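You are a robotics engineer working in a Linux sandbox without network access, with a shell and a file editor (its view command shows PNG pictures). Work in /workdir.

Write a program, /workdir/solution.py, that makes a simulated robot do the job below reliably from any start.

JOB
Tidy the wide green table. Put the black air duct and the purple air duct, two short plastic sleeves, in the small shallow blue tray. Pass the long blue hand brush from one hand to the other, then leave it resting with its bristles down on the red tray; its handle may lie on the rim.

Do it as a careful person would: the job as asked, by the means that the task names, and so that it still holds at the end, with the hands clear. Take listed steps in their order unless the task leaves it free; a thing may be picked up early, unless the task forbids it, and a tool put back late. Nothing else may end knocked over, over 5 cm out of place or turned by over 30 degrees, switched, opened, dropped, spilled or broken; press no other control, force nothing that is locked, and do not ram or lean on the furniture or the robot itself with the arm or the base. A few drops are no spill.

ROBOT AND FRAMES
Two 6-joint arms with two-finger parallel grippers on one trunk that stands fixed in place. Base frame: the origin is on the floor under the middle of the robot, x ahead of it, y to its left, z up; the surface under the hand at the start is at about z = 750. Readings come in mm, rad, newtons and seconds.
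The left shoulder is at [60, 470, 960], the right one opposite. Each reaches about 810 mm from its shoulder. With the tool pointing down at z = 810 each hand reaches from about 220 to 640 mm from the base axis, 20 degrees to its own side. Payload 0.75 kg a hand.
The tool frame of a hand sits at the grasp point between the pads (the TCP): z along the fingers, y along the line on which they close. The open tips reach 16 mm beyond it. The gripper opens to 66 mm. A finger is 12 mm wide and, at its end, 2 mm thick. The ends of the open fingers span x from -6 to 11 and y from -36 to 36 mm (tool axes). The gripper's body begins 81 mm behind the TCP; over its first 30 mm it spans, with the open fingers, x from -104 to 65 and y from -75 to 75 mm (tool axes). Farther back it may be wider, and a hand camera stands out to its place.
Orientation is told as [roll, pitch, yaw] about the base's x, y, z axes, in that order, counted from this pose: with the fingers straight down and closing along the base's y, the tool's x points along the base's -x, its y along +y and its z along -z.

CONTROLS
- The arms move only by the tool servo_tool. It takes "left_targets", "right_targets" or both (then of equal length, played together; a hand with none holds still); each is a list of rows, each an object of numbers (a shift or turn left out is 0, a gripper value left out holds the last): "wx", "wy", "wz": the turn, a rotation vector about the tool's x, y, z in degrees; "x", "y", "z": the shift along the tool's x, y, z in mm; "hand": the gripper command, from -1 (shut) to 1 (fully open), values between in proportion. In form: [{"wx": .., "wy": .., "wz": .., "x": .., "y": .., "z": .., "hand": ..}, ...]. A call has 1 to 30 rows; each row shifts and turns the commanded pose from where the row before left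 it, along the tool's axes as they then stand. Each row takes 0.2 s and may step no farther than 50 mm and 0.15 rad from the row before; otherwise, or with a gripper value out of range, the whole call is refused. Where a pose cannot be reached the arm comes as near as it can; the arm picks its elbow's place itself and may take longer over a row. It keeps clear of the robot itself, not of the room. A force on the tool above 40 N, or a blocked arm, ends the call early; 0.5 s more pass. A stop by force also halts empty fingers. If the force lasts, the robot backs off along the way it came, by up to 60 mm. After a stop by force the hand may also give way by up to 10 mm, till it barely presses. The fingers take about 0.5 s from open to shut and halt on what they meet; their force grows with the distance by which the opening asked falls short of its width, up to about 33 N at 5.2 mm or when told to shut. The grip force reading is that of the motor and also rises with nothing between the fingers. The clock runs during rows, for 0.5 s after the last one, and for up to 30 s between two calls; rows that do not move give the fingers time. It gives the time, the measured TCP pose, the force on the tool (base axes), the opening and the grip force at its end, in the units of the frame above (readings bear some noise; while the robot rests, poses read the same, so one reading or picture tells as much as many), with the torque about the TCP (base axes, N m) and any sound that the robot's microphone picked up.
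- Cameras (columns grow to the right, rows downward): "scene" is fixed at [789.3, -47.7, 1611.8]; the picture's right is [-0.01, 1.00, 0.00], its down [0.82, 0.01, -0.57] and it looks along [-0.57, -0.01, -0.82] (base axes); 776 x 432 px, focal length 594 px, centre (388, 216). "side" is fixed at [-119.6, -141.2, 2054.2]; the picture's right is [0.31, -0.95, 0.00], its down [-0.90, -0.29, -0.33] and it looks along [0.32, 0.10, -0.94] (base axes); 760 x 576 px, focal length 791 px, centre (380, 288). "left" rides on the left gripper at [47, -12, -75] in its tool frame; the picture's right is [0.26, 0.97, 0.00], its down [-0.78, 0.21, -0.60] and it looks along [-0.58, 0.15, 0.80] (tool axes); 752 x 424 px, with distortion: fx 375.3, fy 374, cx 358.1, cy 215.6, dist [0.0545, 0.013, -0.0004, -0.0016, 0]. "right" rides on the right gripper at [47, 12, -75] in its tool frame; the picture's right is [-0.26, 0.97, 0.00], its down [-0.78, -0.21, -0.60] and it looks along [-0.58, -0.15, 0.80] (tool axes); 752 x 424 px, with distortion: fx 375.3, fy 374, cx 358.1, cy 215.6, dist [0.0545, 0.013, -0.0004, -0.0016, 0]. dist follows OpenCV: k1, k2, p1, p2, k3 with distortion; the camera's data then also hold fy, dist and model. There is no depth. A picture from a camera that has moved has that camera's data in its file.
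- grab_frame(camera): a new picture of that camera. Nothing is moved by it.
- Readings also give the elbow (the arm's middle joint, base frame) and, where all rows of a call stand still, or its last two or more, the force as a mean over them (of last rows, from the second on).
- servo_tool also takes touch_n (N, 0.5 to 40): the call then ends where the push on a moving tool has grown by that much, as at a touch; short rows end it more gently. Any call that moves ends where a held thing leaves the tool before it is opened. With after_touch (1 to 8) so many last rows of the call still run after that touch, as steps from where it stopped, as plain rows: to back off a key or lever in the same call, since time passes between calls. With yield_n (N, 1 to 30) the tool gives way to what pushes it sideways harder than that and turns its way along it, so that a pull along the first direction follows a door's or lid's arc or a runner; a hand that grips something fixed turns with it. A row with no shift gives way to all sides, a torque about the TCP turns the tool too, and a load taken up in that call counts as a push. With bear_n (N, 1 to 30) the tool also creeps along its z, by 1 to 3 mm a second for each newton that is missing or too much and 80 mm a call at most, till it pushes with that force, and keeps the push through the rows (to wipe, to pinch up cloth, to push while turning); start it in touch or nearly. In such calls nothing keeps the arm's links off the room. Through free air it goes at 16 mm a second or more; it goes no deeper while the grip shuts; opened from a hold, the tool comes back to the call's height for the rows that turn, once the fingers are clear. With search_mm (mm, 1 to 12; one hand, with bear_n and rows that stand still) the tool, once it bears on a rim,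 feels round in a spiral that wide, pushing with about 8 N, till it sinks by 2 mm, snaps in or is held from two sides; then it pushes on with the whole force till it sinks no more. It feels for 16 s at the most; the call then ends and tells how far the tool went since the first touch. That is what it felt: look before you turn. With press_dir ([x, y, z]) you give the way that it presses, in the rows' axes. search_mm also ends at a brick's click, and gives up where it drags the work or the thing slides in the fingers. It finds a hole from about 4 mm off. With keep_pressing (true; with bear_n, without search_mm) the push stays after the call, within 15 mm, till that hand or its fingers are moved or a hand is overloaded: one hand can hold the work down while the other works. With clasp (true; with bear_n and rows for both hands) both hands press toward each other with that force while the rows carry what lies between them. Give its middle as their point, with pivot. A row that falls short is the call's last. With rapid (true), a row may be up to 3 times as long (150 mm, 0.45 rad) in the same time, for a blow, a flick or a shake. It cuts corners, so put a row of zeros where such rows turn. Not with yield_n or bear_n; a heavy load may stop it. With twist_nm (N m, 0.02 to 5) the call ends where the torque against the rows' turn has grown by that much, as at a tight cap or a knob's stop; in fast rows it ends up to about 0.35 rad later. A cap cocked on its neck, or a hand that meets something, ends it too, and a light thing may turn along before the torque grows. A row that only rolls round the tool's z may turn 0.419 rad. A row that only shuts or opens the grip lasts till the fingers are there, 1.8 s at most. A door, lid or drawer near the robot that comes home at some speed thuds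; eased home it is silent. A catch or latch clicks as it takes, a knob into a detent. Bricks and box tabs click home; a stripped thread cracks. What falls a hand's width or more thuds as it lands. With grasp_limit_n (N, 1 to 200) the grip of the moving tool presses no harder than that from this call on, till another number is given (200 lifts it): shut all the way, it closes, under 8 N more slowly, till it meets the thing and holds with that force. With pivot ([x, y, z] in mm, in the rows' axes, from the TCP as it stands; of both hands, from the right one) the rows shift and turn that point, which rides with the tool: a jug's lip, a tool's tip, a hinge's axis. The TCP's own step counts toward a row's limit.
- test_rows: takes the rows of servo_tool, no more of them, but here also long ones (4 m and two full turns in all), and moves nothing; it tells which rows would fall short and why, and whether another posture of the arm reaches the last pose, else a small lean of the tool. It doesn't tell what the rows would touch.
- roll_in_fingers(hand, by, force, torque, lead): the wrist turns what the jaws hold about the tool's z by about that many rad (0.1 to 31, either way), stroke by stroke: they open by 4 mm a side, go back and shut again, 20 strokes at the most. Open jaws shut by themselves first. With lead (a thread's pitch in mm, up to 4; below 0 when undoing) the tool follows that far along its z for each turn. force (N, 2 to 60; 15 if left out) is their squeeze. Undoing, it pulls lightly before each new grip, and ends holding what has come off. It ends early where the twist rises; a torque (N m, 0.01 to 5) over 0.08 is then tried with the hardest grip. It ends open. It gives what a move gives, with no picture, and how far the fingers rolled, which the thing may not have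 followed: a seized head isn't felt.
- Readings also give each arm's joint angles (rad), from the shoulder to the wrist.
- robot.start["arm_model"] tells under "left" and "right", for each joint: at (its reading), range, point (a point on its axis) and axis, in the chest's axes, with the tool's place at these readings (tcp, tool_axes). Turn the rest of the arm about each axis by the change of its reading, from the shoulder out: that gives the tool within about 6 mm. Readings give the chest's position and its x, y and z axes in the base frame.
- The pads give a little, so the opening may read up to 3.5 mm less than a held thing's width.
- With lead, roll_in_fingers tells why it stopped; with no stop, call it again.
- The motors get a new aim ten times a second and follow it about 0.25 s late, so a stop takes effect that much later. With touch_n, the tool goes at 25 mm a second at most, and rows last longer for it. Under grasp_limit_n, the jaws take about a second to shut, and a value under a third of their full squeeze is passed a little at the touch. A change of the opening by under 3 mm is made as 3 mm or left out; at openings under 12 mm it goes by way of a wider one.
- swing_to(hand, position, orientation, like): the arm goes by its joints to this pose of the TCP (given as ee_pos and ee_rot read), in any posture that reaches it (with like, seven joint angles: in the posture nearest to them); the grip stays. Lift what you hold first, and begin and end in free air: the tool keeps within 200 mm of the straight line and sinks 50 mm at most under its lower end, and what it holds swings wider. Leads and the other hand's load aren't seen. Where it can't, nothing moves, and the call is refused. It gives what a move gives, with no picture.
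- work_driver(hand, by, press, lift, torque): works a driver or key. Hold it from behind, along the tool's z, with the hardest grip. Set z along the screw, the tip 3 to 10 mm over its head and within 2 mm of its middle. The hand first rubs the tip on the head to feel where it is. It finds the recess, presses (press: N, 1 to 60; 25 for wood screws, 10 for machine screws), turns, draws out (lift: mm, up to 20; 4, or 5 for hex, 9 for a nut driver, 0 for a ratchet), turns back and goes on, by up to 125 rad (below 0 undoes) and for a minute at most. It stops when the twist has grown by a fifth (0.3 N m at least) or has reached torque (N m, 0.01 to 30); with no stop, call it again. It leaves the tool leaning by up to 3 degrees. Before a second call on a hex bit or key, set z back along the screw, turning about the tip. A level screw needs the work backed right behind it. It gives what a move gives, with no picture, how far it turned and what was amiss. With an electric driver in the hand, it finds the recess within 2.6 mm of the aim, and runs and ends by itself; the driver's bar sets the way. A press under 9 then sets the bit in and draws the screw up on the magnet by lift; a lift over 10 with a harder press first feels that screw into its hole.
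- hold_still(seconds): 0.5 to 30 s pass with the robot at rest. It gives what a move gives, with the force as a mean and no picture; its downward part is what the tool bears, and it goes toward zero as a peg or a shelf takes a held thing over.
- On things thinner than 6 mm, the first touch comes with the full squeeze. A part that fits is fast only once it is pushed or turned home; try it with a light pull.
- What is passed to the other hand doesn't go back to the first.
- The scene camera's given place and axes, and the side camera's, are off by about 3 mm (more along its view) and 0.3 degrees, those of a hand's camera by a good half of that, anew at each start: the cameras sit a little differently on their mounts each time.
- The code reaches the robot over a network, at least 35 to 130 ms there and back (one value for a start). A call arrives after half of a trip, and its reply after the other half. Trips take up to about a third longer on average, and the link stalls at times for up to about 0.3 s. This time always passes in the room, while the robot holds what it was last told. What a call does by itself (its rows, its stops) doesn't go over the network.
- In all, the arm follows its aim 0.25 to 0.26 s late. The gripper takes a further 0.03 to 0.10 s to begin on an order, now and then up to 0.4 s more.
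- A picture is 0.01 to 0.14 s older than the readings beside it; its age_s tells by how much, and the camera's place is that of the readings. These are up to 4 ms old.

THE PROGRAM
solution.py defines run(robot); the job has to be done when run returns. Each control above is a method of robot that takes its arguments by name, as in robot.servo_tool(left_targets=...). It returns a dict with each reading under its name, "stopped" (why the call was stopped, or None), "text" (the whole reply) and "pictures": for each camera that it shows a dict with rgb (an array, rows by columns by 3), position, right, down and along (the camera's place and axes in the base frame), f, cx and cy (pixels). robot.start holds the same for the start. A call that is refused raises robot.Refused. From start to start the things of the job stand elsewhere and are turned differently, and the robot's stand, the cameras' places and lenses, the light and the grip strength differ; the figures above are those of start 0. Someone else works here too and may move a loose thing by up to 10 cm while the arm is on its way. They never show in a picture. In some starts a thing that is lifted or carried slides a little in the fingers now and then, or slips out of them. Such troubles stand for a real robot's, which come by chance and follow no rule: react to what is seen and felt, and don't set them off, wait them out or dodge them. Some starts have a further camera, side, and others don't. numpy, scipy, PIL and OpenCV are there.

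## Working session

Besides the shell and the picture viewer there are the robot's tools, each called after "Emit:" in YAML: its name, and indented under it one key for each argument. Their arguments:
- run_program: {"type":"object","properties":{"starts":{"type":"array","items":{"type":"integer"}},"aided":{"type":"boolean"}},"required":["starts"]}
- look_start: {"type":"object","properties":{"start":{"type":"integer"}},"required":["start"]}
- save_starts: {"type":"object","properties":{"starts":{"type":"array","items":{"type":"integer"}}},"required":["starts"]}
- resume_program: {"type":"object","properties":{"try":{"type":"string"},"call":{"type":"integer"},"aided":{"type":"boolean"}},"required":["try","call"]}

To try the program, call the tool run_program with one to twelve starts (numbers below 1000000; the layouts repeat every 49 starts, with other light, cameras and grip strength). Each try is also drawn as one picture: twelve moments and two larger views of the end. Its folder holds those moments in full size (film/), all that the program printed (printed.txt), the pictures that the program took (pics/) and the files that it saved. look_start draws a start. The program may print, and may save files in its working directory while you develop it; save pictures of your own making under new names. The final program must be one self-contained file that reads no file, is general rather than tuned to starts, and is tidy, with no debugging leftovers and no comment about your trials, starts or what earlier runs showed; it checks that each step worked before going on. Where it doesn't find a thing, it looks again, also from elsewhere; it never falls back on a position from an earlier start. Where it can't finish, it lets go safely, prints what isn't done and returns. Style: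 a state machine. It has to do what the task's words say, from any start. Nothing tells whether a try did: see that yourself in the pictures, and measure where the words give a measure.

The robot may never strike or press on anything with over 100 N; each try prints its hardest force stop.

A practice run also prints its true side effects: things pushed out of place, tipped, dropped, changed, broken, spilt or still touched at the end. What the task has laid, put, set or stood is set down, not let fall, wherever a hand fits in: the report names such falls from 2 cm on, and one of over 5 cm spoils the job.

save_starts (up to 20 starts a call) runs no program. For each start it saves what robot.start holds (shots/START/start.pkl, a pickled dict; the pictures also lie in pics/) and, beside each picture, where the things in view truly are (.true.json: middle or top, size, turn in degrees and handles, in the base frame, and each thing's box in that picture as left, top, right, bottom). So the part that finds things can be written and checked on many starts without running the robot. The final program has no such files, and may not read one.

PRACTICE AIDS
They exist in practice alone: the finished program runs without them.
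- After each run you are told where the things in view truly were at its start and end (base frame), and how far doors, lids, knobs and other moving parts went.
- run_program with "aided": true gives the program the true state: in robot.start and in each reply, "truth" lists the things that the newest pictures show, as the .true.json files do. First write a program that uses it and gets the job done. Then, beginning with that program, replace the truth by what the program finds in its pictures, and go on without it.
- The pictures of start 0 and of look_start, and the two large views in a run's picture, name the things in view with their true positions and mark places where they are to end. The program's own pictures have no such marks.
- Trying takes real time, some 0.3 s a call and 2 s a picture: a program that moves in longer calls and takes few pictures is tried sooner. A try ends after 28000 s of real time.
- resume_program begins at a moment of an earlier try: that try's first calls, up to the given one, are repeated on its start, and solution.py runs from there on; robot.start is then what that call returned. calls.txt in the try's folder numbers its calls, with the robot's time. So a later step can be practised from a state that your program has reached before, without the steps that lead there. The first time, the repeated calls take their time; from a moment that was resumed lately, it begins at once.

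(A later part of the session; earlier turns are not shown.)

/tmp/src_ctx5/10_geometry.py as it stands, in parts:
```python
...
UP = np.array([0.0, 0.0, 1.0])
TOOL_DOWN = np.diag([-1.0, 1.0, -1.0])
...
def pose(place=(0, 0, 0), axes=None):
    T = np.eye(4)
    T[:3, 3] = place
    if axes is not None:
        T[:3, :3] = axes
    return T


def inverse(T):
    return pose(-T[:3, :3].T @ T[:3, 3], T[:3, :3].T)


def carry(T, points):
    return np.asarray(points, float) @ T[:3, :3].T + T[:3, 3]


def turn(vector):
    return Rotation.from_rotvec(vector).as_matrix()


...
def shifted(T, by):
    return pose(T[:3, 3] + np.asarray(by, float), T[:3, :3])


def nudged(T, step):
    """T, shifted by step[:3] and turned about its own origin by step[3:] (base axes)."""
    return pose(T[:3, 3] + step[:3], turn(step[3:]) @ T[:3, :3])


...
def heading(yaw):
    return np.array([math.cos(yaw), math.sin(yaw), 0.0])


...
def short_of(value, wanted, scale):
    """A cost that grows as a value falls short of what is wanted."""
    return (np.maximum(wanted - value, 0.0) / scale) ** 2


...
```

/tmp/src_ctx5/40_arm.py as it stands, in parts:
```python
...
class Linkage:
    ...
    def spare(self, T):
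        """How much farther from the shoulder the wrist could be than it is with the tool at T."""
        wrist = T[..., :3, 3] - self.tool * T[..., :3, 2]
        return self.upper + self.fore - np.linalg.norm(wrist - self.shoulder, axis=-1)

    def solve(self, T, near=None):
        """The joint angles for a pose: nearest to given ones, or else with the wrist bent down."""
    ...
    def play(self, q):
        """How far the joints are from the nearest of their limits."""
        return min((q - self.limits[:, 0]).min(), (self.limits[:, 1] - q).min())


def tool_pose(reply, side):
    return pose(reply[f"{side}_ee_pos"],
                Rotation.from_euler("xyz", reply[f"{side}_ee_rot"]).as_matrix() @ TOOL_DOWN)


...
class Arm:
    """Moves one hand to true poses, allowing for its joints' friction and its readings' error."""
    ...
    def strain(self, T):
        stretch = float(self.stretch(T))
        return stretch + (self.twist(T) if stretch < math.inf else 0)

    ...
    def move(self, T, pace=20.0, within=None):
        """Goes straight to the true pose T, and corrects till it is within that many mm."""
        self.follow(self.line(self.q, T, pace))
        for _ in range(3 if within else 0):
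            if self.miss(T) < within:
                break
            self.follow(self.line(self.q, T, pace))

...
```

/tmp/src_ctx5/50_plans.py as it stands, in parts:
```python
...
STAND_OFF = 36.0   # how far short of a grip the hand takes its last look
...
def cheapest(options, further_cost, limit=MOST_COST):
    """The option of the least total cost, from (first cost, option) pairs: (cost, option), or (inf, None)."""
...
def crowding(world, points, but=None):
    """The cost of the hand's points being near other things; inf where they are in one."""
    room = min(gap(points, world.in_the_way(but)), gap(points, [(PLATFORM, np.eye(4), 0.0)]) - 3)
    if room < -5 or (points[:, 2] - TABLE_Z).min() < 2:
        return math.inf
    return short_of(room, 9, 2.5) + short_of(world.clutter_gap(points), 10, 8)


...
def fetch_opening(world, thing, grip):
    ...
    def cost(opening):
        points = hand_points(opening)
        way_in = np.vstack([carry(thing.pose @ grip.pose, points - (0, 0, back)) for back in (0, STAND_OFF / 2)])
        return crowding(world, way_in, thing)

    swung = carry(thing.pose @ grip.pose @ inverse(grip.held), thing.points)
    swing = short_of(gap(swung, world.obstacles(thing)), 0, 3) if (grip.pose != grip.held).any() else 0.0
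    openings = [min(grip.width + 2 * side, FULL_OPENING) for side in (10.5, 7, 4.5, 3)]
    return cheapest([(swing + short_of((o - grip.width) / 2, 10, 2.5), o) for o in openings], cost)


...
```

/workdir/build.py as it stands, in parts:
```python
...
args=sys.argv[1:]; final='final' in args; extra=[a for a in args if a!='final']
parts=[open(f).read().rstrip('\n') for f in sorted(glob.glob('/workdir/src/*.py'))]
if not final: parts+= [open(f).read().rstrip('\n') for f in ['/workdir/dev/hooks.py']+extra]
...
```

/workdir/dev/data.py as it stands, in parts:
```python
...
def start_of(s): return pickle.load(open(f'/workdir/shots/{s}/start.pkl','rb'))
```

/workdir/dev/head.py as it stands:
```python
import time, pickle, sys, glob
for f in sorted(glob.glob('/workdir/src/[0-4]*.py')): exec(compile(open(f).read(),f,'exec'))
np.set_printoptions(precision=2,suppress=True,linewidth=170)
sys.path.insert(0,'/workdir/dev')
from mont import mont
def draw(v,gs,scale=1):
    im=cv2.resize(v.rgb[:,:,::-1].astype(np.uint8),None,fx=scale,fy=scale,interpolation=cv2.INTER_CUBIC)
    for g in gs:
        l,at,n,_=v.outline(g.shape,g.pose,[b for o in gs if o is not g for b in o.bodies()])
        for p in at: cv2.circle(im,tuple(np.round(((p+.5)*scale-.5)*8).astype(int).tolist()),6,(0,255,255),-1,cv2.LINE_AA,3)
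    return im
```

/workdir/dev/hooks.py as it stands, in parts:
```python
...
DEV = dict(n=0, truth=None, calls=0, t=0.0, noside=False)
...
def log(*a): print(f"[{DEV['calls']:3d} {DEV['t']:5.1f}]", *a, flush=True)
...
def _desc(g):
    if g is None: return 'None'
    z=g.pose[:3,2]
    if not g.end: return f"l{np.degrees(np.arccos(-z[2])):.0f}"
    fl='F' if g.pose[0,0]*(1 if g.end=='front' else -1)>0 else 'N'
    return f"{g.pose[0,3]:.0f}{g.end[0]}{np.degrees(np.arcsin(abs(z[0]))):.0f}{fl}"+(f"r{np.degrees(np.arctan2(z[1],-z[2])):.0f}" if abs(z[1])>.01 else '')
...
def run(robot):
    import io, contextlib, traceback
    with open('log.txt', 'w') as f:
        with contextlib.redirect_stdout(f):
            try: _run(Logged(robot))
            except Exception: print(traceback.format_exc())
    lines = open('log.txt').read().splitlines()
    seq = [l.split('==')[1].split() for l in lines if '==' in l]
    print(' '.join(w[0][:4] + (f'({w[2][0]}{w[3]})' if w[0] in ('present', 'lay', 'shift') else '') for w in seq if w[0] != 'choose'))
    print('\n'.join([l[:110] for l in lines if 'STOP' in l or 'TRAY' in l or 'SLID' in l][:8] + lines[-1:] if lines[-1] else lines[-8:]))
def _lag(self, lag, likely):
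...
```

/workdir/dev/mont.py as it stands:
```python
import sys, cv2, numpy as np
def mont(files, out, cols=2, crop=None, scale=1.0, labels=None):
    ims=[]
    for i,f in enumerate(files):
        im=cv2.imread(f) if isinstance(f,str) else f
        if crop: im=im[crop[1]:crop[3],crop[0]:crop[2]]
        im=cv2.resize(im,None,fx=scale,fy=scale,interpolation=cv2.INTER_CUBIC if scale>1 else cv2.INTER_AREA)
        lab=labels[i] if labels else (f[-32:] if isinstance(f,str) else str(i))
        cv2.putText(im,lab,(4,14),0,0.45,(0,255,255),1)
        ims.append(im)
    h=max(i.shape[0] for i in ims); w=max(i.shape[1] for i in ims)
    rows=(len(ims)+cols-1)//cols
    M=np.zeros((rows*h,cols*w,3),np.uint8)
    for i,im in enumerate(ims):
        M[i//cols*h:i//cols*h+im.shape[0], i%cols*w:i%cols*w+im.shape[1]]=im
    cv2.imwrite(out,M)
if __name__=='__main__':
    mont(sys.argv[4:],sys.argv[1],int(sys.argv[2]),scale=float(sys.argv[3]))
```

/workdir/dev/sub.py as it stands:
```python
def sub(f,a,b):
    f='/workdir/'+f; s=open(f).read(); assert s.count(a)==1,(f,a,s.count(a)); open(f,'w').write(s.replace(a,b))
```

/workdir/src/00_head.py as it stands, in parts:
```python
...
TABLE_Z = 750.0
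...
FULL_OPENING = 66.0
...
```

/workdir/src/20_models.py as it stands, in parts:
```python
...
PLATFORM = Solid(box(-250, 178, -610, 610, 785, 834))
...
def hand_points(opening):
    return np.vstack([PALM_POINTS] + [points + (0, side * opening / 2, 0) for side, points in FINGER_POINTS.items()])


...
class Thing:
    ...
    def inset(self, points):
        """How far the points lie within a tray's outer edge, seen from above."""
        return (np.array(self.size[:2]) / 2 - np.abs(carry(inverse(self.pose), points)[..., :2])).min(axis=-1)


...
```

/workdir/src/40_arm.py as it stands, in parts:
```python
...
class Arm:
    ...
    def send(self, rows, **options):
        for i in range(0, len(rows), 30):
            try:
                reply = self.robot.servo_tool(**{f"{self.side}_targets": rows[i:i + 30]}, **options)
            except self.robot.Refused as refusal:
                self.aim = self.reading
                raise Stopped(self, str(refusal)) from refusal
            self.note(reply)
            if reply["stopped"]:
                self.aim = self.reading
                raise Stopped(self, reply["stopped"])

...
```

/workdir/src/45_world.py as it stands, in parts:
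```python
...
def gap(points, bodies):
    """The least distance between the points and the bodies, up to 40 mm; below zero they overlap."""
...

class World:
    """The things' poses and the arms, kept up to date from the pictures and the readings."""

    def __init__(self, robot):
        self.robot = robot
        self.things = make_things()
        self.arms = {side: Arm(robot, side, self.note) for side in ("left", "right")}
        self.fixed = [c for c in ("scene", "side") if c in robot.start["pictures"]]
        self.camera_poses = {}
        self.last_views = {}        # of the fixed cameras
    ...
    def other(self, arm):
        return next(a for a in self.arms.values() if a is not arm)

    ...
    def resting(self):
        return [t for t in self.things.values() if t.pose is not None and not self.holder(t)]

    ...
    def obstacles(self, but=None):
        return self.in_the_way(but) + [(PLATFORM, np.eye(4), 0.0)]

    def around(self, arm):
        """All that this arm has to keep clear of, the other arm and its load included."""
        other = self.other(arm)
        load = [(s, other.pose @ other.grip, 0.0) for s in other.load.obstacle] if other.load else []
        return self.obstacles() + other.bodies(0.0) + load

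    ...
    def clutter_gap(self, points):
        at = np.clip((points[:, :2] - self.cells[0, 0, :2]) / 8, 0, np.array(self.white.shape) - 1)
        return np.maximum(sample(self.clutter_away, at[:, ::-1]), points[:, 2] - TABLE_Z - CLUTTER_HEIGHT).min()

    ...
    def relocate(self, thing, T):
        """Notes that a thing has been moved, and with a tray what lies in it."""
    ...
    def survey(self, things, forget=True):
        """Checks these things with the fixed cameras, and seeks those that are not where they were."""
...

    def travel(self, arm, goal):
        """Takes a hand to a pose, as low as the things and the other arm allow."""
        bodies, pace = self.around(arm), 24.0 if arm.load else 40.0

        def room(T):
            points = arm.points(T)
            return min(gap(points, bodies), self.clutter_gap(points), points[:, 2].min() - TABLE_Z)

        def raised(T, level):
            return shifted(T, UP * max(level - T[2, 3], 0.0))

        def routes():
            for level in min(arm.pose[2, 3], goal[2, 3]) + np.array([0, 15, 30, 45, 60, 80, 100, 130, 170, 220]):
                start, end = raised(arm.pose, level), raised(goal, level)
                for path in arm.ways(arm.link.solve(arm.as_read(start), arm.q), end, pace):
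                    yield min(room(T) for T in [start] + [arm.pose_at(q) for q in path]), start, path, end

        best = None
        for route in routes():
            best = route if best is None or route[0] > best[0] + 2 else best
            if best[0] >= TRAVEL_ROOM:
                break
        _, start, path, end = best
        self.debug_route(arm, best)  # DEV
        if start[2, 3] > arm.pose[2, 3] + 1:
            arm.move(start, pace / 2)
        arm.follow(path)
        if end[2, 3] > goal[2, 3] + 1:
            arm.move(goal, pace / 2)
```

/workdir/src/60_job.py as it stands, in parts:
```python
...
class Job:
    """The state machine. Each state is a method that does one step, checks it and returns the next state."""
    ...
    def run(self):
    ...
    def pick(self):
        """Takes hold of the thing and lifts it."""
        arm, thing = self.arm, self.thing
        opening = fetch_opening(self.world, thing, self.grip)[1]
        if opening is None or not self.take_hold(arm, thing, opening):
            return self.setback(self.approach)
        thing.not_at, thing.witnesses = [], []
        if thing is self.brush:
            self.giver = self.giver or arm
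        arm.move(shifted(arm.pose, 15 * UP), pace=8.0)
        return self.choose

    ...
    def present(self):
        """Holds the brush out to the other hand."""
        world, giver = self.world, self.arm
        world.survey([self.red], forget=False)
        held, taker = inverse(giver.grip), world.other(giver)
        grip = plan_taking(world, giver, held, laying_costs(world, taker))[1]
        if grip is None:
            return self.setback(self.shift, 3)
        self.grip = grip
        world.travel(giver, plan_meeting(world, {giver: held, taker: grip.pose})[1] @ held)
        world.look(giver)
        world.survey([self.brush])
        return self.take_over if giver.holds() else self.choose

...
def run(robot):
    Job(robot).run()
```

View /workdir/runs/022_start1455/film.png

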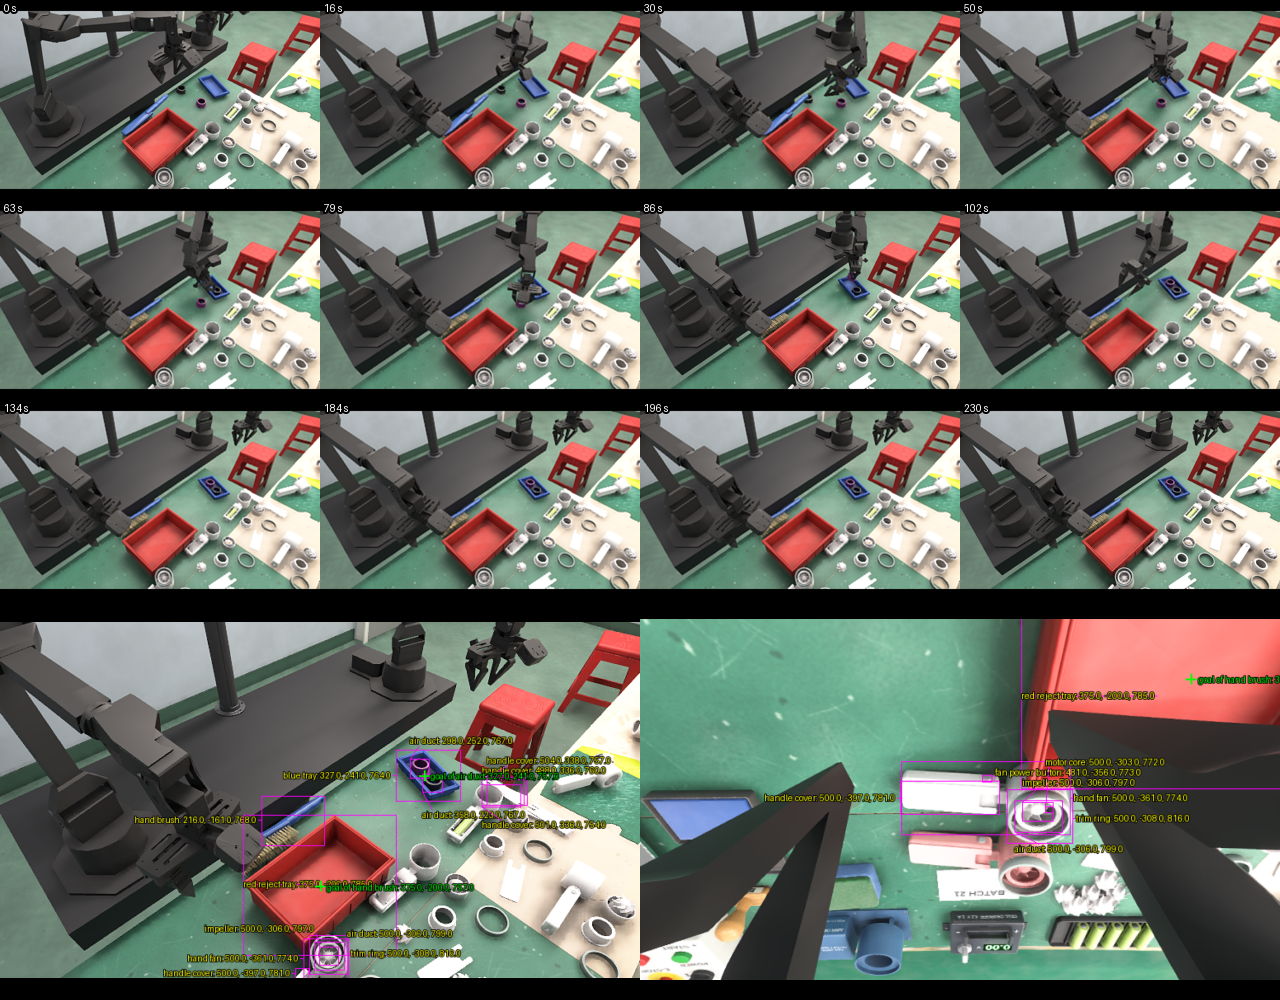

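```bash
cd /workdir; cat runs/022_start1455/log.txt | cut -c1-200 | sed -n '1,34p'; python3 dev/mont.py /tmp/m.png 3 0.66 runs/022_start1455/dbg_00{8,9}.jpg runs/022_start1455/dbg_01{0,1,2,3}.jpg
```

```text
[  0   0.0] == survey black duct None None open 65.9 65.9
[  2   0.0] == choose black duct None None open 65.9 65.9
[  2   0.0] == inspect black duct None None open 65.9 65.9
[  2   0.0] route right room 40 from [333,-120,1039] to [340,-400,980] 8
[  4   9.1] route left room 40 from [308,177,1101] to [324,237,953] 8
[  6  11.3] pic 1  l[328,232,953]sk[3,-3,1][-1,-1,-2] blue[5,-2,-0]76/76
[  6  11.3] == choose black duct None None open 65.9 65.9
[  6  11.3] == approach black duct None None open 65.9 65.9
[  6  11.3] plans left:2.1 l20;
[  6  11.3] route left room 40 from [328,232,953] to [240,103,874] 8
[  8  15.9] pic 2  l[239,103,876]sk[1,-3,0][-1,-0,-2] blue[5,-2,-0]41/41 pure[6,-2,-0]43/45 blake[5,-3,0]47/48
[  8  15.9] == pick black duct left l20 open 65.9 65.9
[ 10  17.8] pic 3 suspect l[241,100,812]sk[1,-3,0][-1,-0,-2] blue[5,-3,-0]9/9? pure[5,-2,-0]20/23 blake[5,69,0]0/44?
[ 10  17.8] pic 4 scene rede[3,-2,0]145/161 blue[5,-2,-0]91/92 brue[3,-1,-0]p-0r-0(p0t0)147/164 pure[6,-2,-0]35/46 blake[5,68,0]34/41
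[ 10  17.8] pic 5 side rede[3,-4,0]117/117 blue[6,-2,-0]68/68 brue[3,-4,-0]p-0r-0(p0t0)162/163 pure[6,-3,-0]39/39 blake[4,69,0]28/33
[ 13  17.8] pic 6  l[241,101,809]sk[2,-3,-2][-1,-0,-2] blue[5,-2,-0]8/8? pure[5,-2,-0]21/22 blake[0,-2,0]3/5?
[ 14  21.9] == approach black duct left l20 open 65.9 65.9
[ 14  21.9] plans left:7.2 l40;
[ 14  21.9] route left room 40 from [262,97,865] to [287,57,836] 16
[ 17  31.2] pic 7  l[289,58,837]sk[3,-2,-2][-2,-1,-2] rede[0,-3,0]16/16 brue[1,-5,-0]p-0r-0(p0t0)39/43 blake[1,-1,0]41/43
[ 17  31.2] == pick black duct left l40 open 65.9 65.9
[ 19  33.0] pic 8  l[244,25,804]sk[2,-1,-1][-3,-1,-2] rede[-0,-5,0]7/9? brue[1,-8,-0]p-0r-0(p0t0)19/23 blake[1,-1,0]39/44
[ 21  34.4] pic 9 suspect l[239,20,793]sk[2,-1,-1][-3,-1,-2] rede[-1,-3,0]5/7? brue[0,-11,-0]p-0r-0(p0t0)17/24 blake[2,-0,0]41/42
[ 21  34.4] pic 10 scene rede[3,-2,0]129/145 blue[4,-3,-0]61/62 brue[2,-3,-0]p-0r-0(p0t0)112/115 pure[5,-2,-0]42/46 blake[1,-1,0]25/29
[ 21  34.4] pic 11 side rede[1,-3,0]158/160 blue[4,-1,-0]12/12 brue[2,-4,-0]p-0r-0(p0t0)158/161 blake[1,-2,0]25/28
[ 23  34.4] pic 12  l[239,20,793]sk[2,-1,-1][-3,-0,-2] rede[-1,-3,0]5/7? brue[-0,-11,-0]p-0r-0(p0t0)17/24 blake[1,0,0]39/42
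[ 26  37.9] pic 13  l[224,10,770]sk[2,-2,-1][-2,-0,-2] brue[2,-6,-0]p-0r-0(p0t0)5/11? blake[1,0,0]36/42
[ 28  40.6] == choose black duct left l40 open 47.2 65.9
[ 28  40.6] == stow black duct left l40 open 47.2 65.9
[ 28  40.6] route left room 17 from [222,9,865] to [356,231,865] 44
[ 32  54.6] pic 14 scene rede[3,-2,0]132/147 blue[4,-3,-0]55/55 brue[33,-2,21]p-0r-0(p-16t90)109/115 pure[5,-2,-0]39/46
[ 32  54.6] pic 15 side rede[0,-4,0]158/160 blue[4,-2,-0]17/18 brue[31,-2,21]p-0r-0(p-16t90)143/152
[ 35  54.6] pic 16  l[355,232,824]sk[0,-2,-0][-1,1,-2] blue[5,-2,-0]23/23 blake[4,0,2]t2(4)21/26
[ 36  56.6] pic 17 scene rede[3,-2,0]131/148 blue[5,-2,-0]45/46 brue[26,-6,21]p-0r-0(p-16t90)28/95? pure[5,-2,-0]39/46
```

View /tmp/m.png

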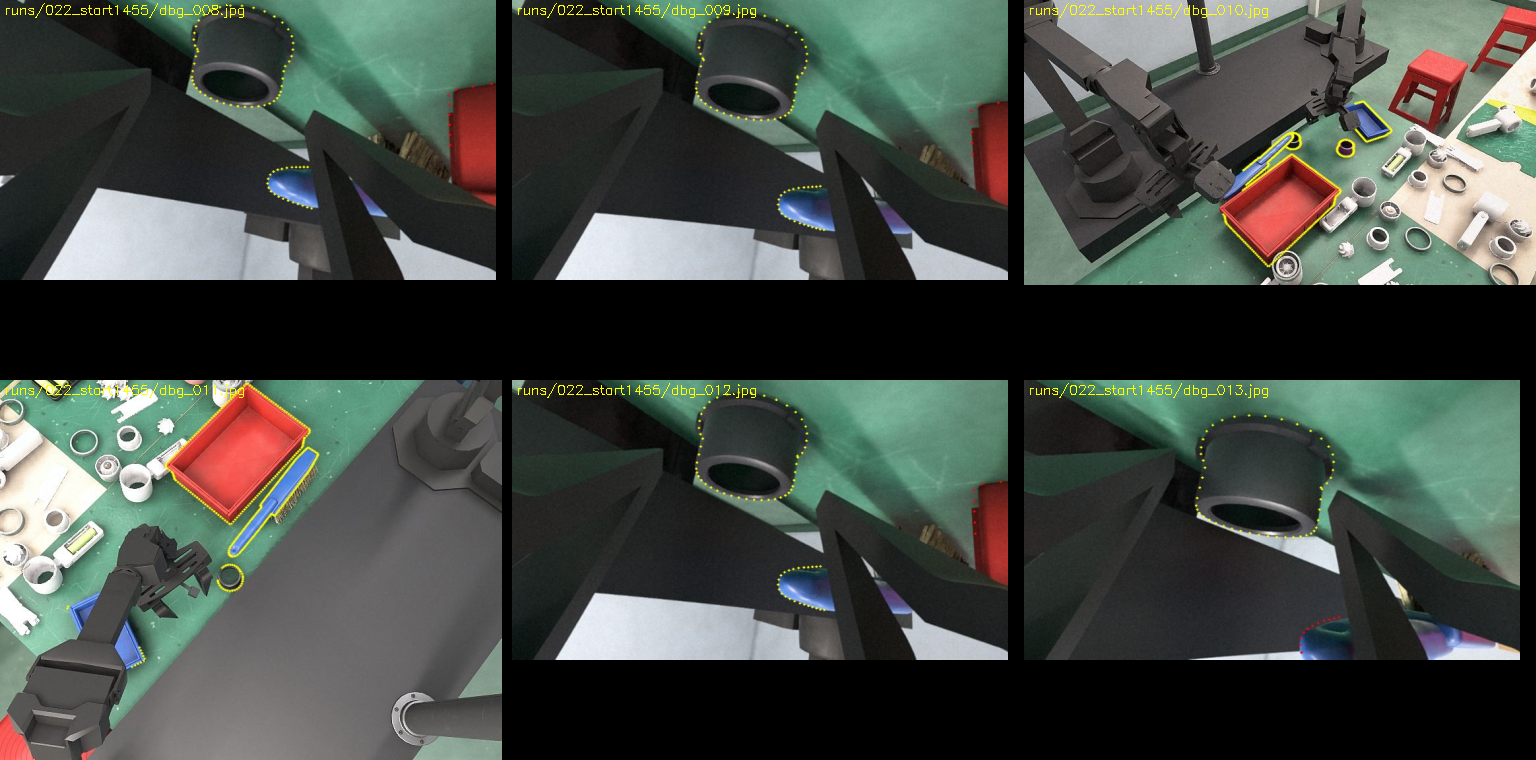

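```bash
cd /workdir; cat dev/t_plan.py dev/data.py dev/base.py; python3 - <<'EOF'
import pickle, json, glob
s=pickle.load(open('shots/34/start.pkl','rb'))
print(s.keys())
print(glob.glob('shots/34/pics/*'))
t=json.load(open('shots/34/pics/000_scene.true.json')) if glob.glob('shots/34/pics/000_scene.true.json') else None
print(str(t)[:900])
EOF
```

```text
exec(open('/workdir/dev/head.py').read())
exec(open('/workdir/src/50_plans.py').read())
from data import *
World.debug=World.debug_seek=lambda *a:None
class R: pass
def desc(g): 
    if g is None: return 'None'
    z=g.pose[:3,2]; fl='F' if g.pose[0,0]*(1 if g.end=='front' else -1)>0 else 'N'
    return f"{g.pose[0,3]:.0f}{g.end[0]}{np.degrees(np.arcsin(abs(z[0]))):.0f}{fl}"+(f"r{np.degrees(np.arctan2(z[1],-z[2])):.0f}" if abs(z[1])>.01 else '')
def world_of(s):
    t=truth_of(s); r=R(); r.start=start_of(s); w=World(r)
    for n,k in (('red tray','red'),('blue tray','blue'),('brush','brush')): w.things[n].pose=standing(*t[k]['centre'][:2],np.radians(t[k]['yaw'])+np.pi)
    for n,a in zip(('black duct','purple duct'),(-33,33)): w.things[n].pose=w.things['blue tray'].pose@standing(a,0,0,4)
    return w
if __name__=='__main__':
  for s in eval(sys.argv[1]):
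    w=world_of(s); line=f'{s}: '; t0=time.time(); b=w.things['brush']
    for giver in w.arms.values():
        c,g=plan_brush_fetch(w,giver,b,MOST_COST); line+=f"{giver.side[0]} {c:.1f}"
        if g:
            tk=w.other(giver); _,g2=plan_taking(w,giver,g.held,laying_costs(w,tk)); _,T=plan_rest(w,tk,g2.pose,g2.width); fc,o=fetch_opening(w,b,g)
            line+=f" {desc(g)} c{fc:.0f} sp{giver.link.spare(b.pose@g.pose):.0f}>{desc(g2)} sp{tk.link.spare(T@g2.pose):.0f} y{np.degrees(yaw_of(T)):.0f}"
        line+=' | '
    print(line,f'{time.time()-t0:.0f}s',flush=True)
import json, glob, pickle, numpy as np
def truth_of(s):
    th={}
    for f in glob.glob(f'/workdir/shots/{s}/pics/*.true.json'):
        for t in json.load(open(f))['things']:
            th.setdefault((t['name'],tuple(t['centre'])),t)
    out={'ducts':[]}
    for (n,c),t in th.items():
        if n=='hand brush': out['brush']=t
        elif n=='blue tray': out['blue']=t
        elif n=='red reject tray': out['red']=t
        elif n=='air duct' and t['tilt']==0 and c[0]<515: out['ducts'].append(t)
    return out
def start_of(s): return pickle.load(open(f'/workdir/shots/{s}/start.pkl','rb'))
import math, time, pickle
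import numpy as np, cv2
from scipy.spatial.transform import Rotation as Rot, Slerp
DOWN=np.diag([-1.,1.,-1.])
def rot_of(rpy): return Rot.from_euler('xyz',rpy).as_matrix()@DOWN
def rpy_of(R): return Rot.from_matrix(R@DOWN).as_euler('xyz')
def tool(yaw=0,lean=0,side=0):
    return Rot.from_euler('ZYX',[yaw,-lean,side],degrees=True).as_matrix()@DOWN
def rows_between(p,R,p1,R1,step=30,turn=0.12,hand=None):
    rv=Rot.from_matrix(R.T@R1).as_rotvec()
    n=max(1,int(math.ceil(max(np.linalg.norm(p1-p)/step,np.linalg.norm(rv)/turn))))
    rows=[];Rk=R
    for k in range(n):
        d=Rk.T@((p1-p)/n); w=np.degrees(rv/n)
        r=dict(x=d[0],y=d[1],z=d[2],wx=w[0],wy=w[1],wz=w[2])
        if hand is not None: r['hand']=hand
        rows.append({k:float(v) for k,v in r.items()}); Rk=Rk@Rot.from_rotvec(rv/n).as_matrix()
    return rows
dict_keys(['stopped', 'text', 'time_s', 'left_ee_pos', 'left_ee_rot', 'left_ft_force', 'left_torque', 'left_grip_width', 'left_finger_force', 'left_joint angles', 'left_elbow', 'right_ee_pos', 'right_ee_rot', 'right_ft_force', 'right_torque', 'right_grip_width', 'right_finger_force', 'right_joint angles', 'right_elbow', 'chest position', 'chest axes', 'pictures', 'arm_model'])
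['shots/34/pics/000_scene.png', 'shots/34/pics/000_left.json', 'shots/34/pics/000_left.png', 'shots/34/pics/000_side.true.json', 'shots/34/pics/000_scene.json', 'shots/34/pics/000_scene.true.json', 'shots/34/pics/000_right.true.json', 'shots/34/pics/000_right.png', 'shots/34/pics/000_left.true.json', 'shots/34/pics/000_side.json', 'shots/34/pics/000_right.json', 'shots/34/pics/000_side.png']
{'time_s': 0.0, 'things': [{'name': 'air duct', 'centre': [219.0, 107.0, 763.0], 'size': [52.0, 49.0, 26.0], 'yaw': -118.0, 'tilt': 0, 'foot_top_z': [750.0, 776.0], 'box': [424, 282, 454, 313]}, {'name': 'blue tray', 'centre': [322.0, 248.0, 764.0], 'size': [162.0, 92.0, 28.0], 'yaw': 158.0, 'tilt': 0, 'foot_top_z': [750.0, 778.0], 'box': [393, 347, 517, 432]}, {'name': 'air duct', 'centre': [352.0, 104.0, 763.0], 'size': [52.0, 49.0, 26.0], 'yaw': -76.0, 'tilt': 0, 'foot_top_z': [750.0, 776.0], 'box': [363, 322, 394, 357]}, {'name': 'hand brush', 'centre': [246.0, -156.0, 789.0], 'size': [284.0, 36.0, 78.0], 'yaw': -85.0, 'tilt': 0, 'foot_top_z': [750.0, 828.0], 'handles': [[239.0, -71.0, 813.0]], 'box': [287, 168, 389, 242]}, {'name': 'red reject tray', 'centre': [375.0, -200.0, 785.0], 'size': [252.0, 172.0, 70.0], 'yaw': -90.0, 'tilt': 0, 'foot_top_z': [750.0, 820.0], 'box': [191, 16
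```

```bash
cd /workdir; cat > /tmp/p8.py <<'EOF'
import sys; sys.path.insert(0,'/workdir/dev')
from sub import sub
sub('src/45_world.py', '''class World:
''', '''def room_to_rise(points, bodies, way=UP):
    return min(gap(points + height * way, bodies) for height in (10, 20, 35, 55, 80))


def overhung(points, bodies):
    """Tells whether the points would come too near to one of the bodies if they rose straight up."""
    return room_to_rise(points, bodies) < min(gap(points, bodies), 7) - 1.5


class World:
''')
sub('src/45_world.py', '''    def travel(self, arm, goal):
        """Takes a hand to a pose, as low as the things and the other arm allow."""
''', '''    def get_clear(self, arm):
        """Takes a hand aslant out from under whatever is over it or over its load."""
        points, bodies = arm.points(arm.pose), self.around(arm)
        if overhung(points, bodies):
            slants = [UP + lean * heading(k * math.pi / 4) for lean in (0.5, 1.0, 2.0) for k in range(8)]
            way = max([UP] + [w for w in slants if arm.strain(shifted(arm.pose, 30 * w)) < math.inf],
                      key=lambda w: min(room_to_rise(points, bodies, w), 14) - 2 * np.linalg.norm(w))
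            height = next((h for h in (15, 30, 45) if room_to_rise(points + h * way, bodies) > 10), 60)
            self.debug_clear(arm, way, height)  # DEV
            arm.move(shifted(arm.pose, height * way), pace=8.0)

    def travel(self, arm, goal):
        """Takes a hand to a pose, as low as the things and the other arm allow."""
        self.get_clear(arm)
''')
sub('src/50_plans.py', '''        way_in = np.vstack([carry(thing.pose @ grip.pose, points - (0, 0, back)) for back in (0, STAND_OFF / 2)])
        return crowding(world, way_in, thing)

    swung = carry(thing.pose @ grip.pose @ inverse(grip.held), thing.points)
    swing = short_of(gap(swung, world.obstacles(thing)), 0, 3) if (grip.pose != grip.held).any() else 0.0
    openings = [min(grip.width + 2 * side, FULL_OPENING) for side in (10.5, 7, 4.5, 3)]
    return cheapest([(swing + short_of((o - grip.width) / 2, 10, 2.5), o) for o in openings], cost)
''', '''        return crowding(world, np.vstack([carry(T, points - (0, 0, back)) for back in (0, 20, STAND_OFF + 6)]), thing)

    T, bodies = thing.pose @ grip.pose, world.obstacles(thing)
    way_out = 12.0 * overhung(carry(T, hand_points(grip.width)), bodies)
    if (grip.pose != grip.held).any():
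        way_out += short_of(gap(carry(T @ inverse(grip.held), thing.points), bodies), 0, 3)
    openings = [min(grip.width + 2 * side, FULL_OPENING) for side in (10.5, 7, 4.5, 3)]
    return cheapest([(way_out + short_of((o - grip.width) / 2, 10, 2.5), o) for o in openings], cost)
''')
sub('src/60_job.py', '''            self.giver = self.giver or arm
''', '''            self.giver = self.giver or arm
        self.world.get_clear(arm)
''')
EOF
python3 /tmp/p8.py
cat >> dev/hooks.py <<'EOF'
World.debug_clear = lambda self, arm, way, h: log('CLEAR', arm.side, I(way * h))
EOF
sed -i "s/if 'STOP' in l or/if 'STOP' in l or 'CLEAR' in l or/" dev/hooks.py
cat dev/head.py; cat > dev/dry.py <<'EOF'
"""kinematic dry run: perfect eyes, no friction; reports the least true clearances. usage: dry.py seeds [-v]"""
import sys, glob, time, copy
sys.path.insert(0,'/workdir/dev')
for f in sorted(glob.glob('/workdir/src/*.py')): exec(compile(open(f).read(), f, 'exec'))
from data import *
V='-v' in sys.argv
def I(v): return '[' + ','.join(f'{x:.0f}' for x in v) + ']'
def desc(g):
    if g is None: return 'None'
    z=g.pose[:3,2]
    if not g.end: return f"l{np.degrees(np.arccos(-z[2])):.0f}"
    fl='F' if g.pose[0,0]*(1 if g.end=='front' else -1)>0 else 'N'
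    return f"{g.pose[0,3]:.0f}{g.end[0]}{np.degrees(np.arcsin(abs(z[0]))):.0f}{fl}"+(f"r{np.degrees(np.arctan2(z[1],-z[2])):.0f}" if abs(z[1])>.01 else '')
for n in 'debug debug_seek'.split(): setattr(World,n,lambda *a:None)
Arm.debug_lag=lambda *a:None
World.debug_plans=lambda s,p: V and print('  plans',[f"{a.side}:{c:.1f} {desc(g)}" for c,g,a in p])
World.debug_route=lambda s,a,r: V and print(f'  route {a.side} room {r[0]:.0f}',I(r[1][:3,3]),I(r[3][:3,3]))
World.debug_clear=lambda s,a,w,h: S.seq.append('CLEAR'+I(w*h))
def dstate(s,job,st):
    S.state=st.__name__
    if S.state!='choose': S.seq.append(S.state[:4]+(f'({job.arm.side[0]}{desc(job.grip)})' if S.state in('present','lay','shift') else ''))
    if V: print('==',S.state,job.thing.name,job.arm and job.arm.side,desc(job.grip))
    if S.move and S.state==S.move[1] and job.thing.name==S.move[2]: S.someone(S.move[0]); S.move=None
World.debug_state=dstate
class Sim:
    class Refused(Exception): pass
    def __init__(s, layout, rng):
        s.start=start_of(layout); s.rng=rng; s.seq=[]; s.state=''; s.move=None; s.worst={}; s.rows=0
        s.reply={k:v for k,v in s.start.items() if k!='pictures'}
    def grab_frame(s,camera): return s.start
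    def hold_still(s,seconds): return s.reply
    def someone(s,name):
        w=s.w; t=w.things[name]
        for _ in range(200):
            T=nudged(t.pose,np.r_[heading(s.rng.uniform(0,7))*s.rng.uniform(35,100),0,0,s.rng.uniform(-.3,.3)])
            p=carry(T,t.points)
            inner=[o for o in w.resting() if t.size and not o.size and t.inset(carry(o.pose,o.middle))>0]
            bodies=[(b,o.pose,0) for o in w.resting() if o is not t and o not in inner for b in o.shape.solids]+[(PLATFORM,np.eye(4),0)]
            hands=[b for a in w.arms.values() for b in a.bodies(0)]
            if gap(p,bodies+hands)>3 and w.clutter_gap(p)>3 and p[p[:,2]<TABLE_Z+5,0].min()>s.edge and T[1,3]<420:
                w.relocate(t,T); s.seq.append(f'<{name}{I(T[:2,3])}>'); return
    def servo_tool(s,**kw):
        side='left' if 'left_targets' in kw else 'right'; arm=s.w.arms[side]; T=tool_pose(s.reply,side); q=arm.q
        for r in kw[side+'_targets']:
            s.rows+=1
            if 'hand' in r:
                o=(r['hand']+1)*FULL_OPENING/2
                s.reply[side+'_grip_width']=o if o>1 else s.job.grip.width; continue
            step=np.array([r[k] for k in 'x y z wx wy wz'.split()]); assert np.linalg.norm(step[:3])<=50 and np.linalg.norm(step[3:])<=8.6
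            n=max(1,int(max(np.linalg.norm(step[:3]),3*np.linalg.norm(step[3:]))/10))
            for k in range(1,n+1):
                P=T@pose(step[:3]*k/n,turn(np.radians(step[3:])*k/n)); s.check(arm,P)
            T=P; q=arm.link.solve(T,q)
            s.low('spare',arm.link.spare(T)-10); s.low('play',arm.link.play(q)*200)
        s.reply[side+'_ee_pos']=T[:3,3]; s.reply[side+'_ee_rot']=Rotation.from_matrix(T[:3,:3]@TOOL_DOWN).as_euler('xyz')
        Q=np.zeros(7); Q[arm.link.used]=q; s.reply[side+'_joint angles']=Q
        return s.reply
    def low(s,key,v):
        key=f'{s.state[:4]}:{key}'
        if v<s.worst.get(key,99): s.worst[key]=v
    def check(s,arm,T):
        w=s.w; hand=carry(T,hand_points(arm.opening)); other=w.other(arm)
        load=carry(T@arm.grip,arm.load.points) if arm.load else None
        for t in w.resting():
            b=[(x,t.pose,0) for x in t.obstacle]
            if not (t is s.job.thing and s.state in('pick','stow','lay','shift')): s.low('hand-'+t.name[:5],gap(hand,b))
            if load is not None and not (t is s.job.trays[arm.load] and s.state in('stow','lay')): s.low('load-'+t.name[:5],gap(load,b)+2)
        pts=hand if load is None else np.vstack([hand,load])
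        s.low('platform',gap(pts,[(PLATFORM,np.eye(4),0)])); s.low('clutter',w.clutter_gap(pts)+3)
        s.low('other',gap(hand if other.load else pts,other.bodies(0))); s.low('table',hand[:,2].min()-TABLE_Z+2)
        if other.load and s.state!='take_over': s.low('otherload',gap(hand,[(x,other.pose@other.grip,0) for x in other.load.obstacle]))
def perfect(w):
    def look(arm,target=None,anew=False):
        for a in w.arms.values():
            if a.load: a.load.pose=a.pose@a.grip
        return True
    w.look=look; w.survey=lambda *a,**k: look(None)
def dry(seed,setup=None):
    global S
    rng=np.random.default_rng(seed); layout=seed%49
    S=Sim(layout,rng); job=S.job=Job(S); w=S.w=job.world
    for a in w.arms.values(): a.lag_up=a.lag_up*0; a.lag_down=a.lag_down*0
    w.survey(list(w.things.values())); perfect(w)
    for t in w.things.values(): S.__dict__.setdefault('orig',{})[t.name]=t.pose
    S.edge=min(carry(t.pose,t.points[t.points[:,2]<5])[:,0].min() for t in w.things.values())-12
    if seed>=49:
        S.move=[('black duct','approach','black duct'),('purple duct','approach','purple duct'),('black duct','approach','black duct'),('purple duct','approach','purple duct'),('brush','approach','brush'),('brush','approach','brush'),
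                ('red tray','approach','brush'),('blue tray','stow','black duct'),('blue tray','approach','purple duct'),('red tray','lay','brush')][rng.integers(10)]
    if setup: setup(S)
    import io,contextlib
    t0=time.time(); out=io.StringIO()
    with contextlib.redirect_stdout(sys.stdout if V else out): job.run()
    bad={k:round(v) for k,v in S.worst.items() if v<3}
    seq=' '.join(S.seq).replace('appr pick stow veri','D').replace('surv insp ','').replace(' veri chec','')
    ok=len(job.done)==3
    if bad or not ok or 'shif' in seq or '-a' in sys.argv: print(seed,f'L{layout}','ok' if ok else 'FAIL',f'{time.time()-t0:.0f}s',seq,bad,flush=True)
if __name__=='__main__':
    for seed in eval(sys.argv[1]):
        try: dry(seed)
        except Exception:
            import traceback; print(seed,'CRASH',traceback.format_exc()[-600:],flush=True)
EOF
export OMP_NUM_THREADS=1 OPENBLAS_NUM_THREADS=1; time python3 dev/dry.py "[34,83]" -a
```

```text
import time, pickle, sys, glob
for f in sorted(glob.glob('/workdir/src/[0-4]*.py')): exec(compile(open(f).read(),f,'exec'))
np.set_printoptions(precision=2,suppress=True,linewidth=170)
sys.path.insert(0,'/workdir/dev')
from mont import mont
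def draw(v,gs,scale=1):
    im=cv2.resize(v.rgb[:,:,::-1].astype(np.uint8),None,fx=scale,fy=scale,interpolation=cv2.INTER_CUBIC)
    for g in gs:
        l,at,n,_=v.outline(g.shape,g.pose,[b for o in gs if o is not g for b in o.bodies()])
        for p in at: cv2.circle(im,tuple(np.round(((p+.5)*scale-.5)*8).astype(int).tolist()),6,(0,255,255),-1,cv2.LINE_AA,3)
    return im
34 L34 ok 8s D D appr pick pres(l55r43Nr15) take lay(r-56f10F) {}
83 L34 ok 7s appr pick stow <blue tray[266,267]> veri D appr pick pres(l55r43Nr15) take lay(r-56f10F) {}
real	0m25.001s
user	0m24.668s
sys	0m0.260s
```

```bash
cd /workdir; export OMP_NUM_THREADS=1 OPENBLAS_NUM_THREADS=1; (timeout 570 python3 dev/dry.py "range(0,98,2)" > /tmp/d0.txt &  timeout 570 python3 dev/dry.py "range(1,98,2)" > /tmp/d1.txt; wait); cat /tmp/d0.txt /tmp/d1.txt | sort -n | cut -c1-260
```

```text
2 L2 ok 5s D D appr pick pres(r-56f10F) take lay(l55r43N) {'lay:hand-red t': -1}
4 L4 ok 5s D D appr pick pres(r-56f10F) take lay(l55r43N) {'lay:hand-red t': -1}
6 L6 ok 6s D D appr pick pres(l55r43N) take lay(r-56f10F) {'pick:hand-red t': 3}
12 L12 ok 6s D D appr pick pres(l55r43N) take lay(r-56f10F) {'pick:hand-red t': 1, 'stow:hand-blue ': 0}
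14 L14 ok 12s D D appr pick pres(l41r30Nr-15) take lay(r-56f30F) {'pick:load-red t': 2, 'pres:load-red t': 2}
21 L21 ok 5s D D appr pick pres(l55r43N) take lay(r-56f10F) {'pick:hand-red t': 3}
25 L25 ok 15s D D appr pick CLEAR[-21,21,30] pres(l41r30Nr-15) take lay(r-56f30F) {'pick:load-red t': 2}
26 L26 ok 5s D D appr pick pres(l55r43Nr15) take lay(r-56f10F) {'pick:hand-red t': 3}
32 L32 ok 50s D D appr pick CLEAR[22,0,45] shif(r41r30Nr-30) appr pick pres(r-56f0F) take lay(l55r43N) {'pick:platform': 0, 'lay:hand-red t': 0}
33 L33 ok 8s D D appr pick pres(l55r43N) take lay(r-56f10F) {'pick:hand-red t': 2}
38 L38 ok 34s D D appr pick shif(r-15r11N) appr pick pres(l-76f50N) take lay(r-14r22F) {}
40 L40 ok 14s D D appr pick pres(l41r30Nr15) CLEAR[0,0,60] take lay(r-56f30F) {'pick:hand-red t': -4, 'pick:platform': 0, 'pres:platform': 1}
44 L44 ok 7s D D appr pick pres(r-56f10F) take lay(l55r43N) {'lay:hand-red t': -1}
45 L45 ok 14s D D appr pick CLEAR[-21,-21,15] pres(l41r30Nr-15) take lay(r-56f30F) {'pick:hand-red t': 2, 'pick:load-red t': 3}
51 L2 ok 7s D appr <purple duct[352,18]> pick stow veri appr pick pres(r-56f10F) take lay(l55r43N) {'lay:hand-red t': -1}
52 L3 ok 20s D D appr pick pres(r6r11F) take lay(l-97f40F) <red tray[330,-256]> {'lay:hand-red t': -1}
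53 L4 ok 6s appr pick stow <blue tray[388,307]> veri D appr pick pres(r-56f10F) take lay(l55r43N) {'lay:hand-red t': -1}
55 L6 ok 7s D D appr pick pres(l55r43N) take lay(r-56f10F) <red tray[347,-274]> {'pick:hand-red t': 3}
56 L7 ok 5s D appr <purple duct[578,15]> pick stow veri appr pick pres(l49r38N) take lay(r-56f20F) {'stow:hand-blue ': -2}
61 L12 ok 6s D D appr <brush[304,-262]> pick pres(l55r43Nr-30) take lay(r-56f10F) {'pick:load-red t': -2, 'stow:hand-blue ': 0, 'pres:load-red t': -2}
64 L15 ok 15s D D appr <brush[262,-256]> pick pres(l-77f40F) take lay(r6r22F) {'pick:hand-red t': 0}
66 L17 ok 12s D D appr pick pres(r-56f10F) take lay(l55r43N) <red tray[423,-243]> {'lay:hand-red t': -1}
71 L22 ok 9s D D appr pick pres(r-36r0N) take lay(l55r43N) <red tray[304,-294]> {'lay:hand-red t': -1}
```

```bash
cd /workdir; python3 - <<'EOF'
import sys; sys.path.insert(0,'/workdir/dev')
from sub import sub
sub('dev/dry.py', "    w.survey(list(w.things.values())); perfect(w)\n", """    import os
    f=f'/tmp/dry_{layout}.pkl'
    if not os.path.exists(f):
        w.survey(list(w.things.values())); pickle.dump(({n:t.pose for n,t in w.things.items()},w.white,w.clutter_away),open(f,'wb'))
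    poses,w.white,w.clutter_away=pickle.load(open(f,'rb'))
    for n,T in poses.items(): w.things[n].pose=T
    perfect(w)
""")
sub('dev/dry.py', "if v<3}", "if v<(-2.5 if k[-5:] in ('red t','blue ') else 2)}")
EOF
export OMP_NUM_THREADS=1 OPENBLAS_NUM_THREADS=1; nohup python3 dev/dry.py "range(72,400,2)" > /tmp/d0.txt 2>&1 &
cd /workdir; export OMP_NUM_THREADS=1 OPENBLAS_NUM_THREADS=1; nohup python3 dev/dry.py "range(73,400,2)" > /tmp/d1.txt 2>&1 &
cd /workdir; python3 dev/mont.py /tmp/m.png 2 1.0 runs/022_start1455/dbg_0{40,43,41,42}.jpg
```

```text
(no output)
```

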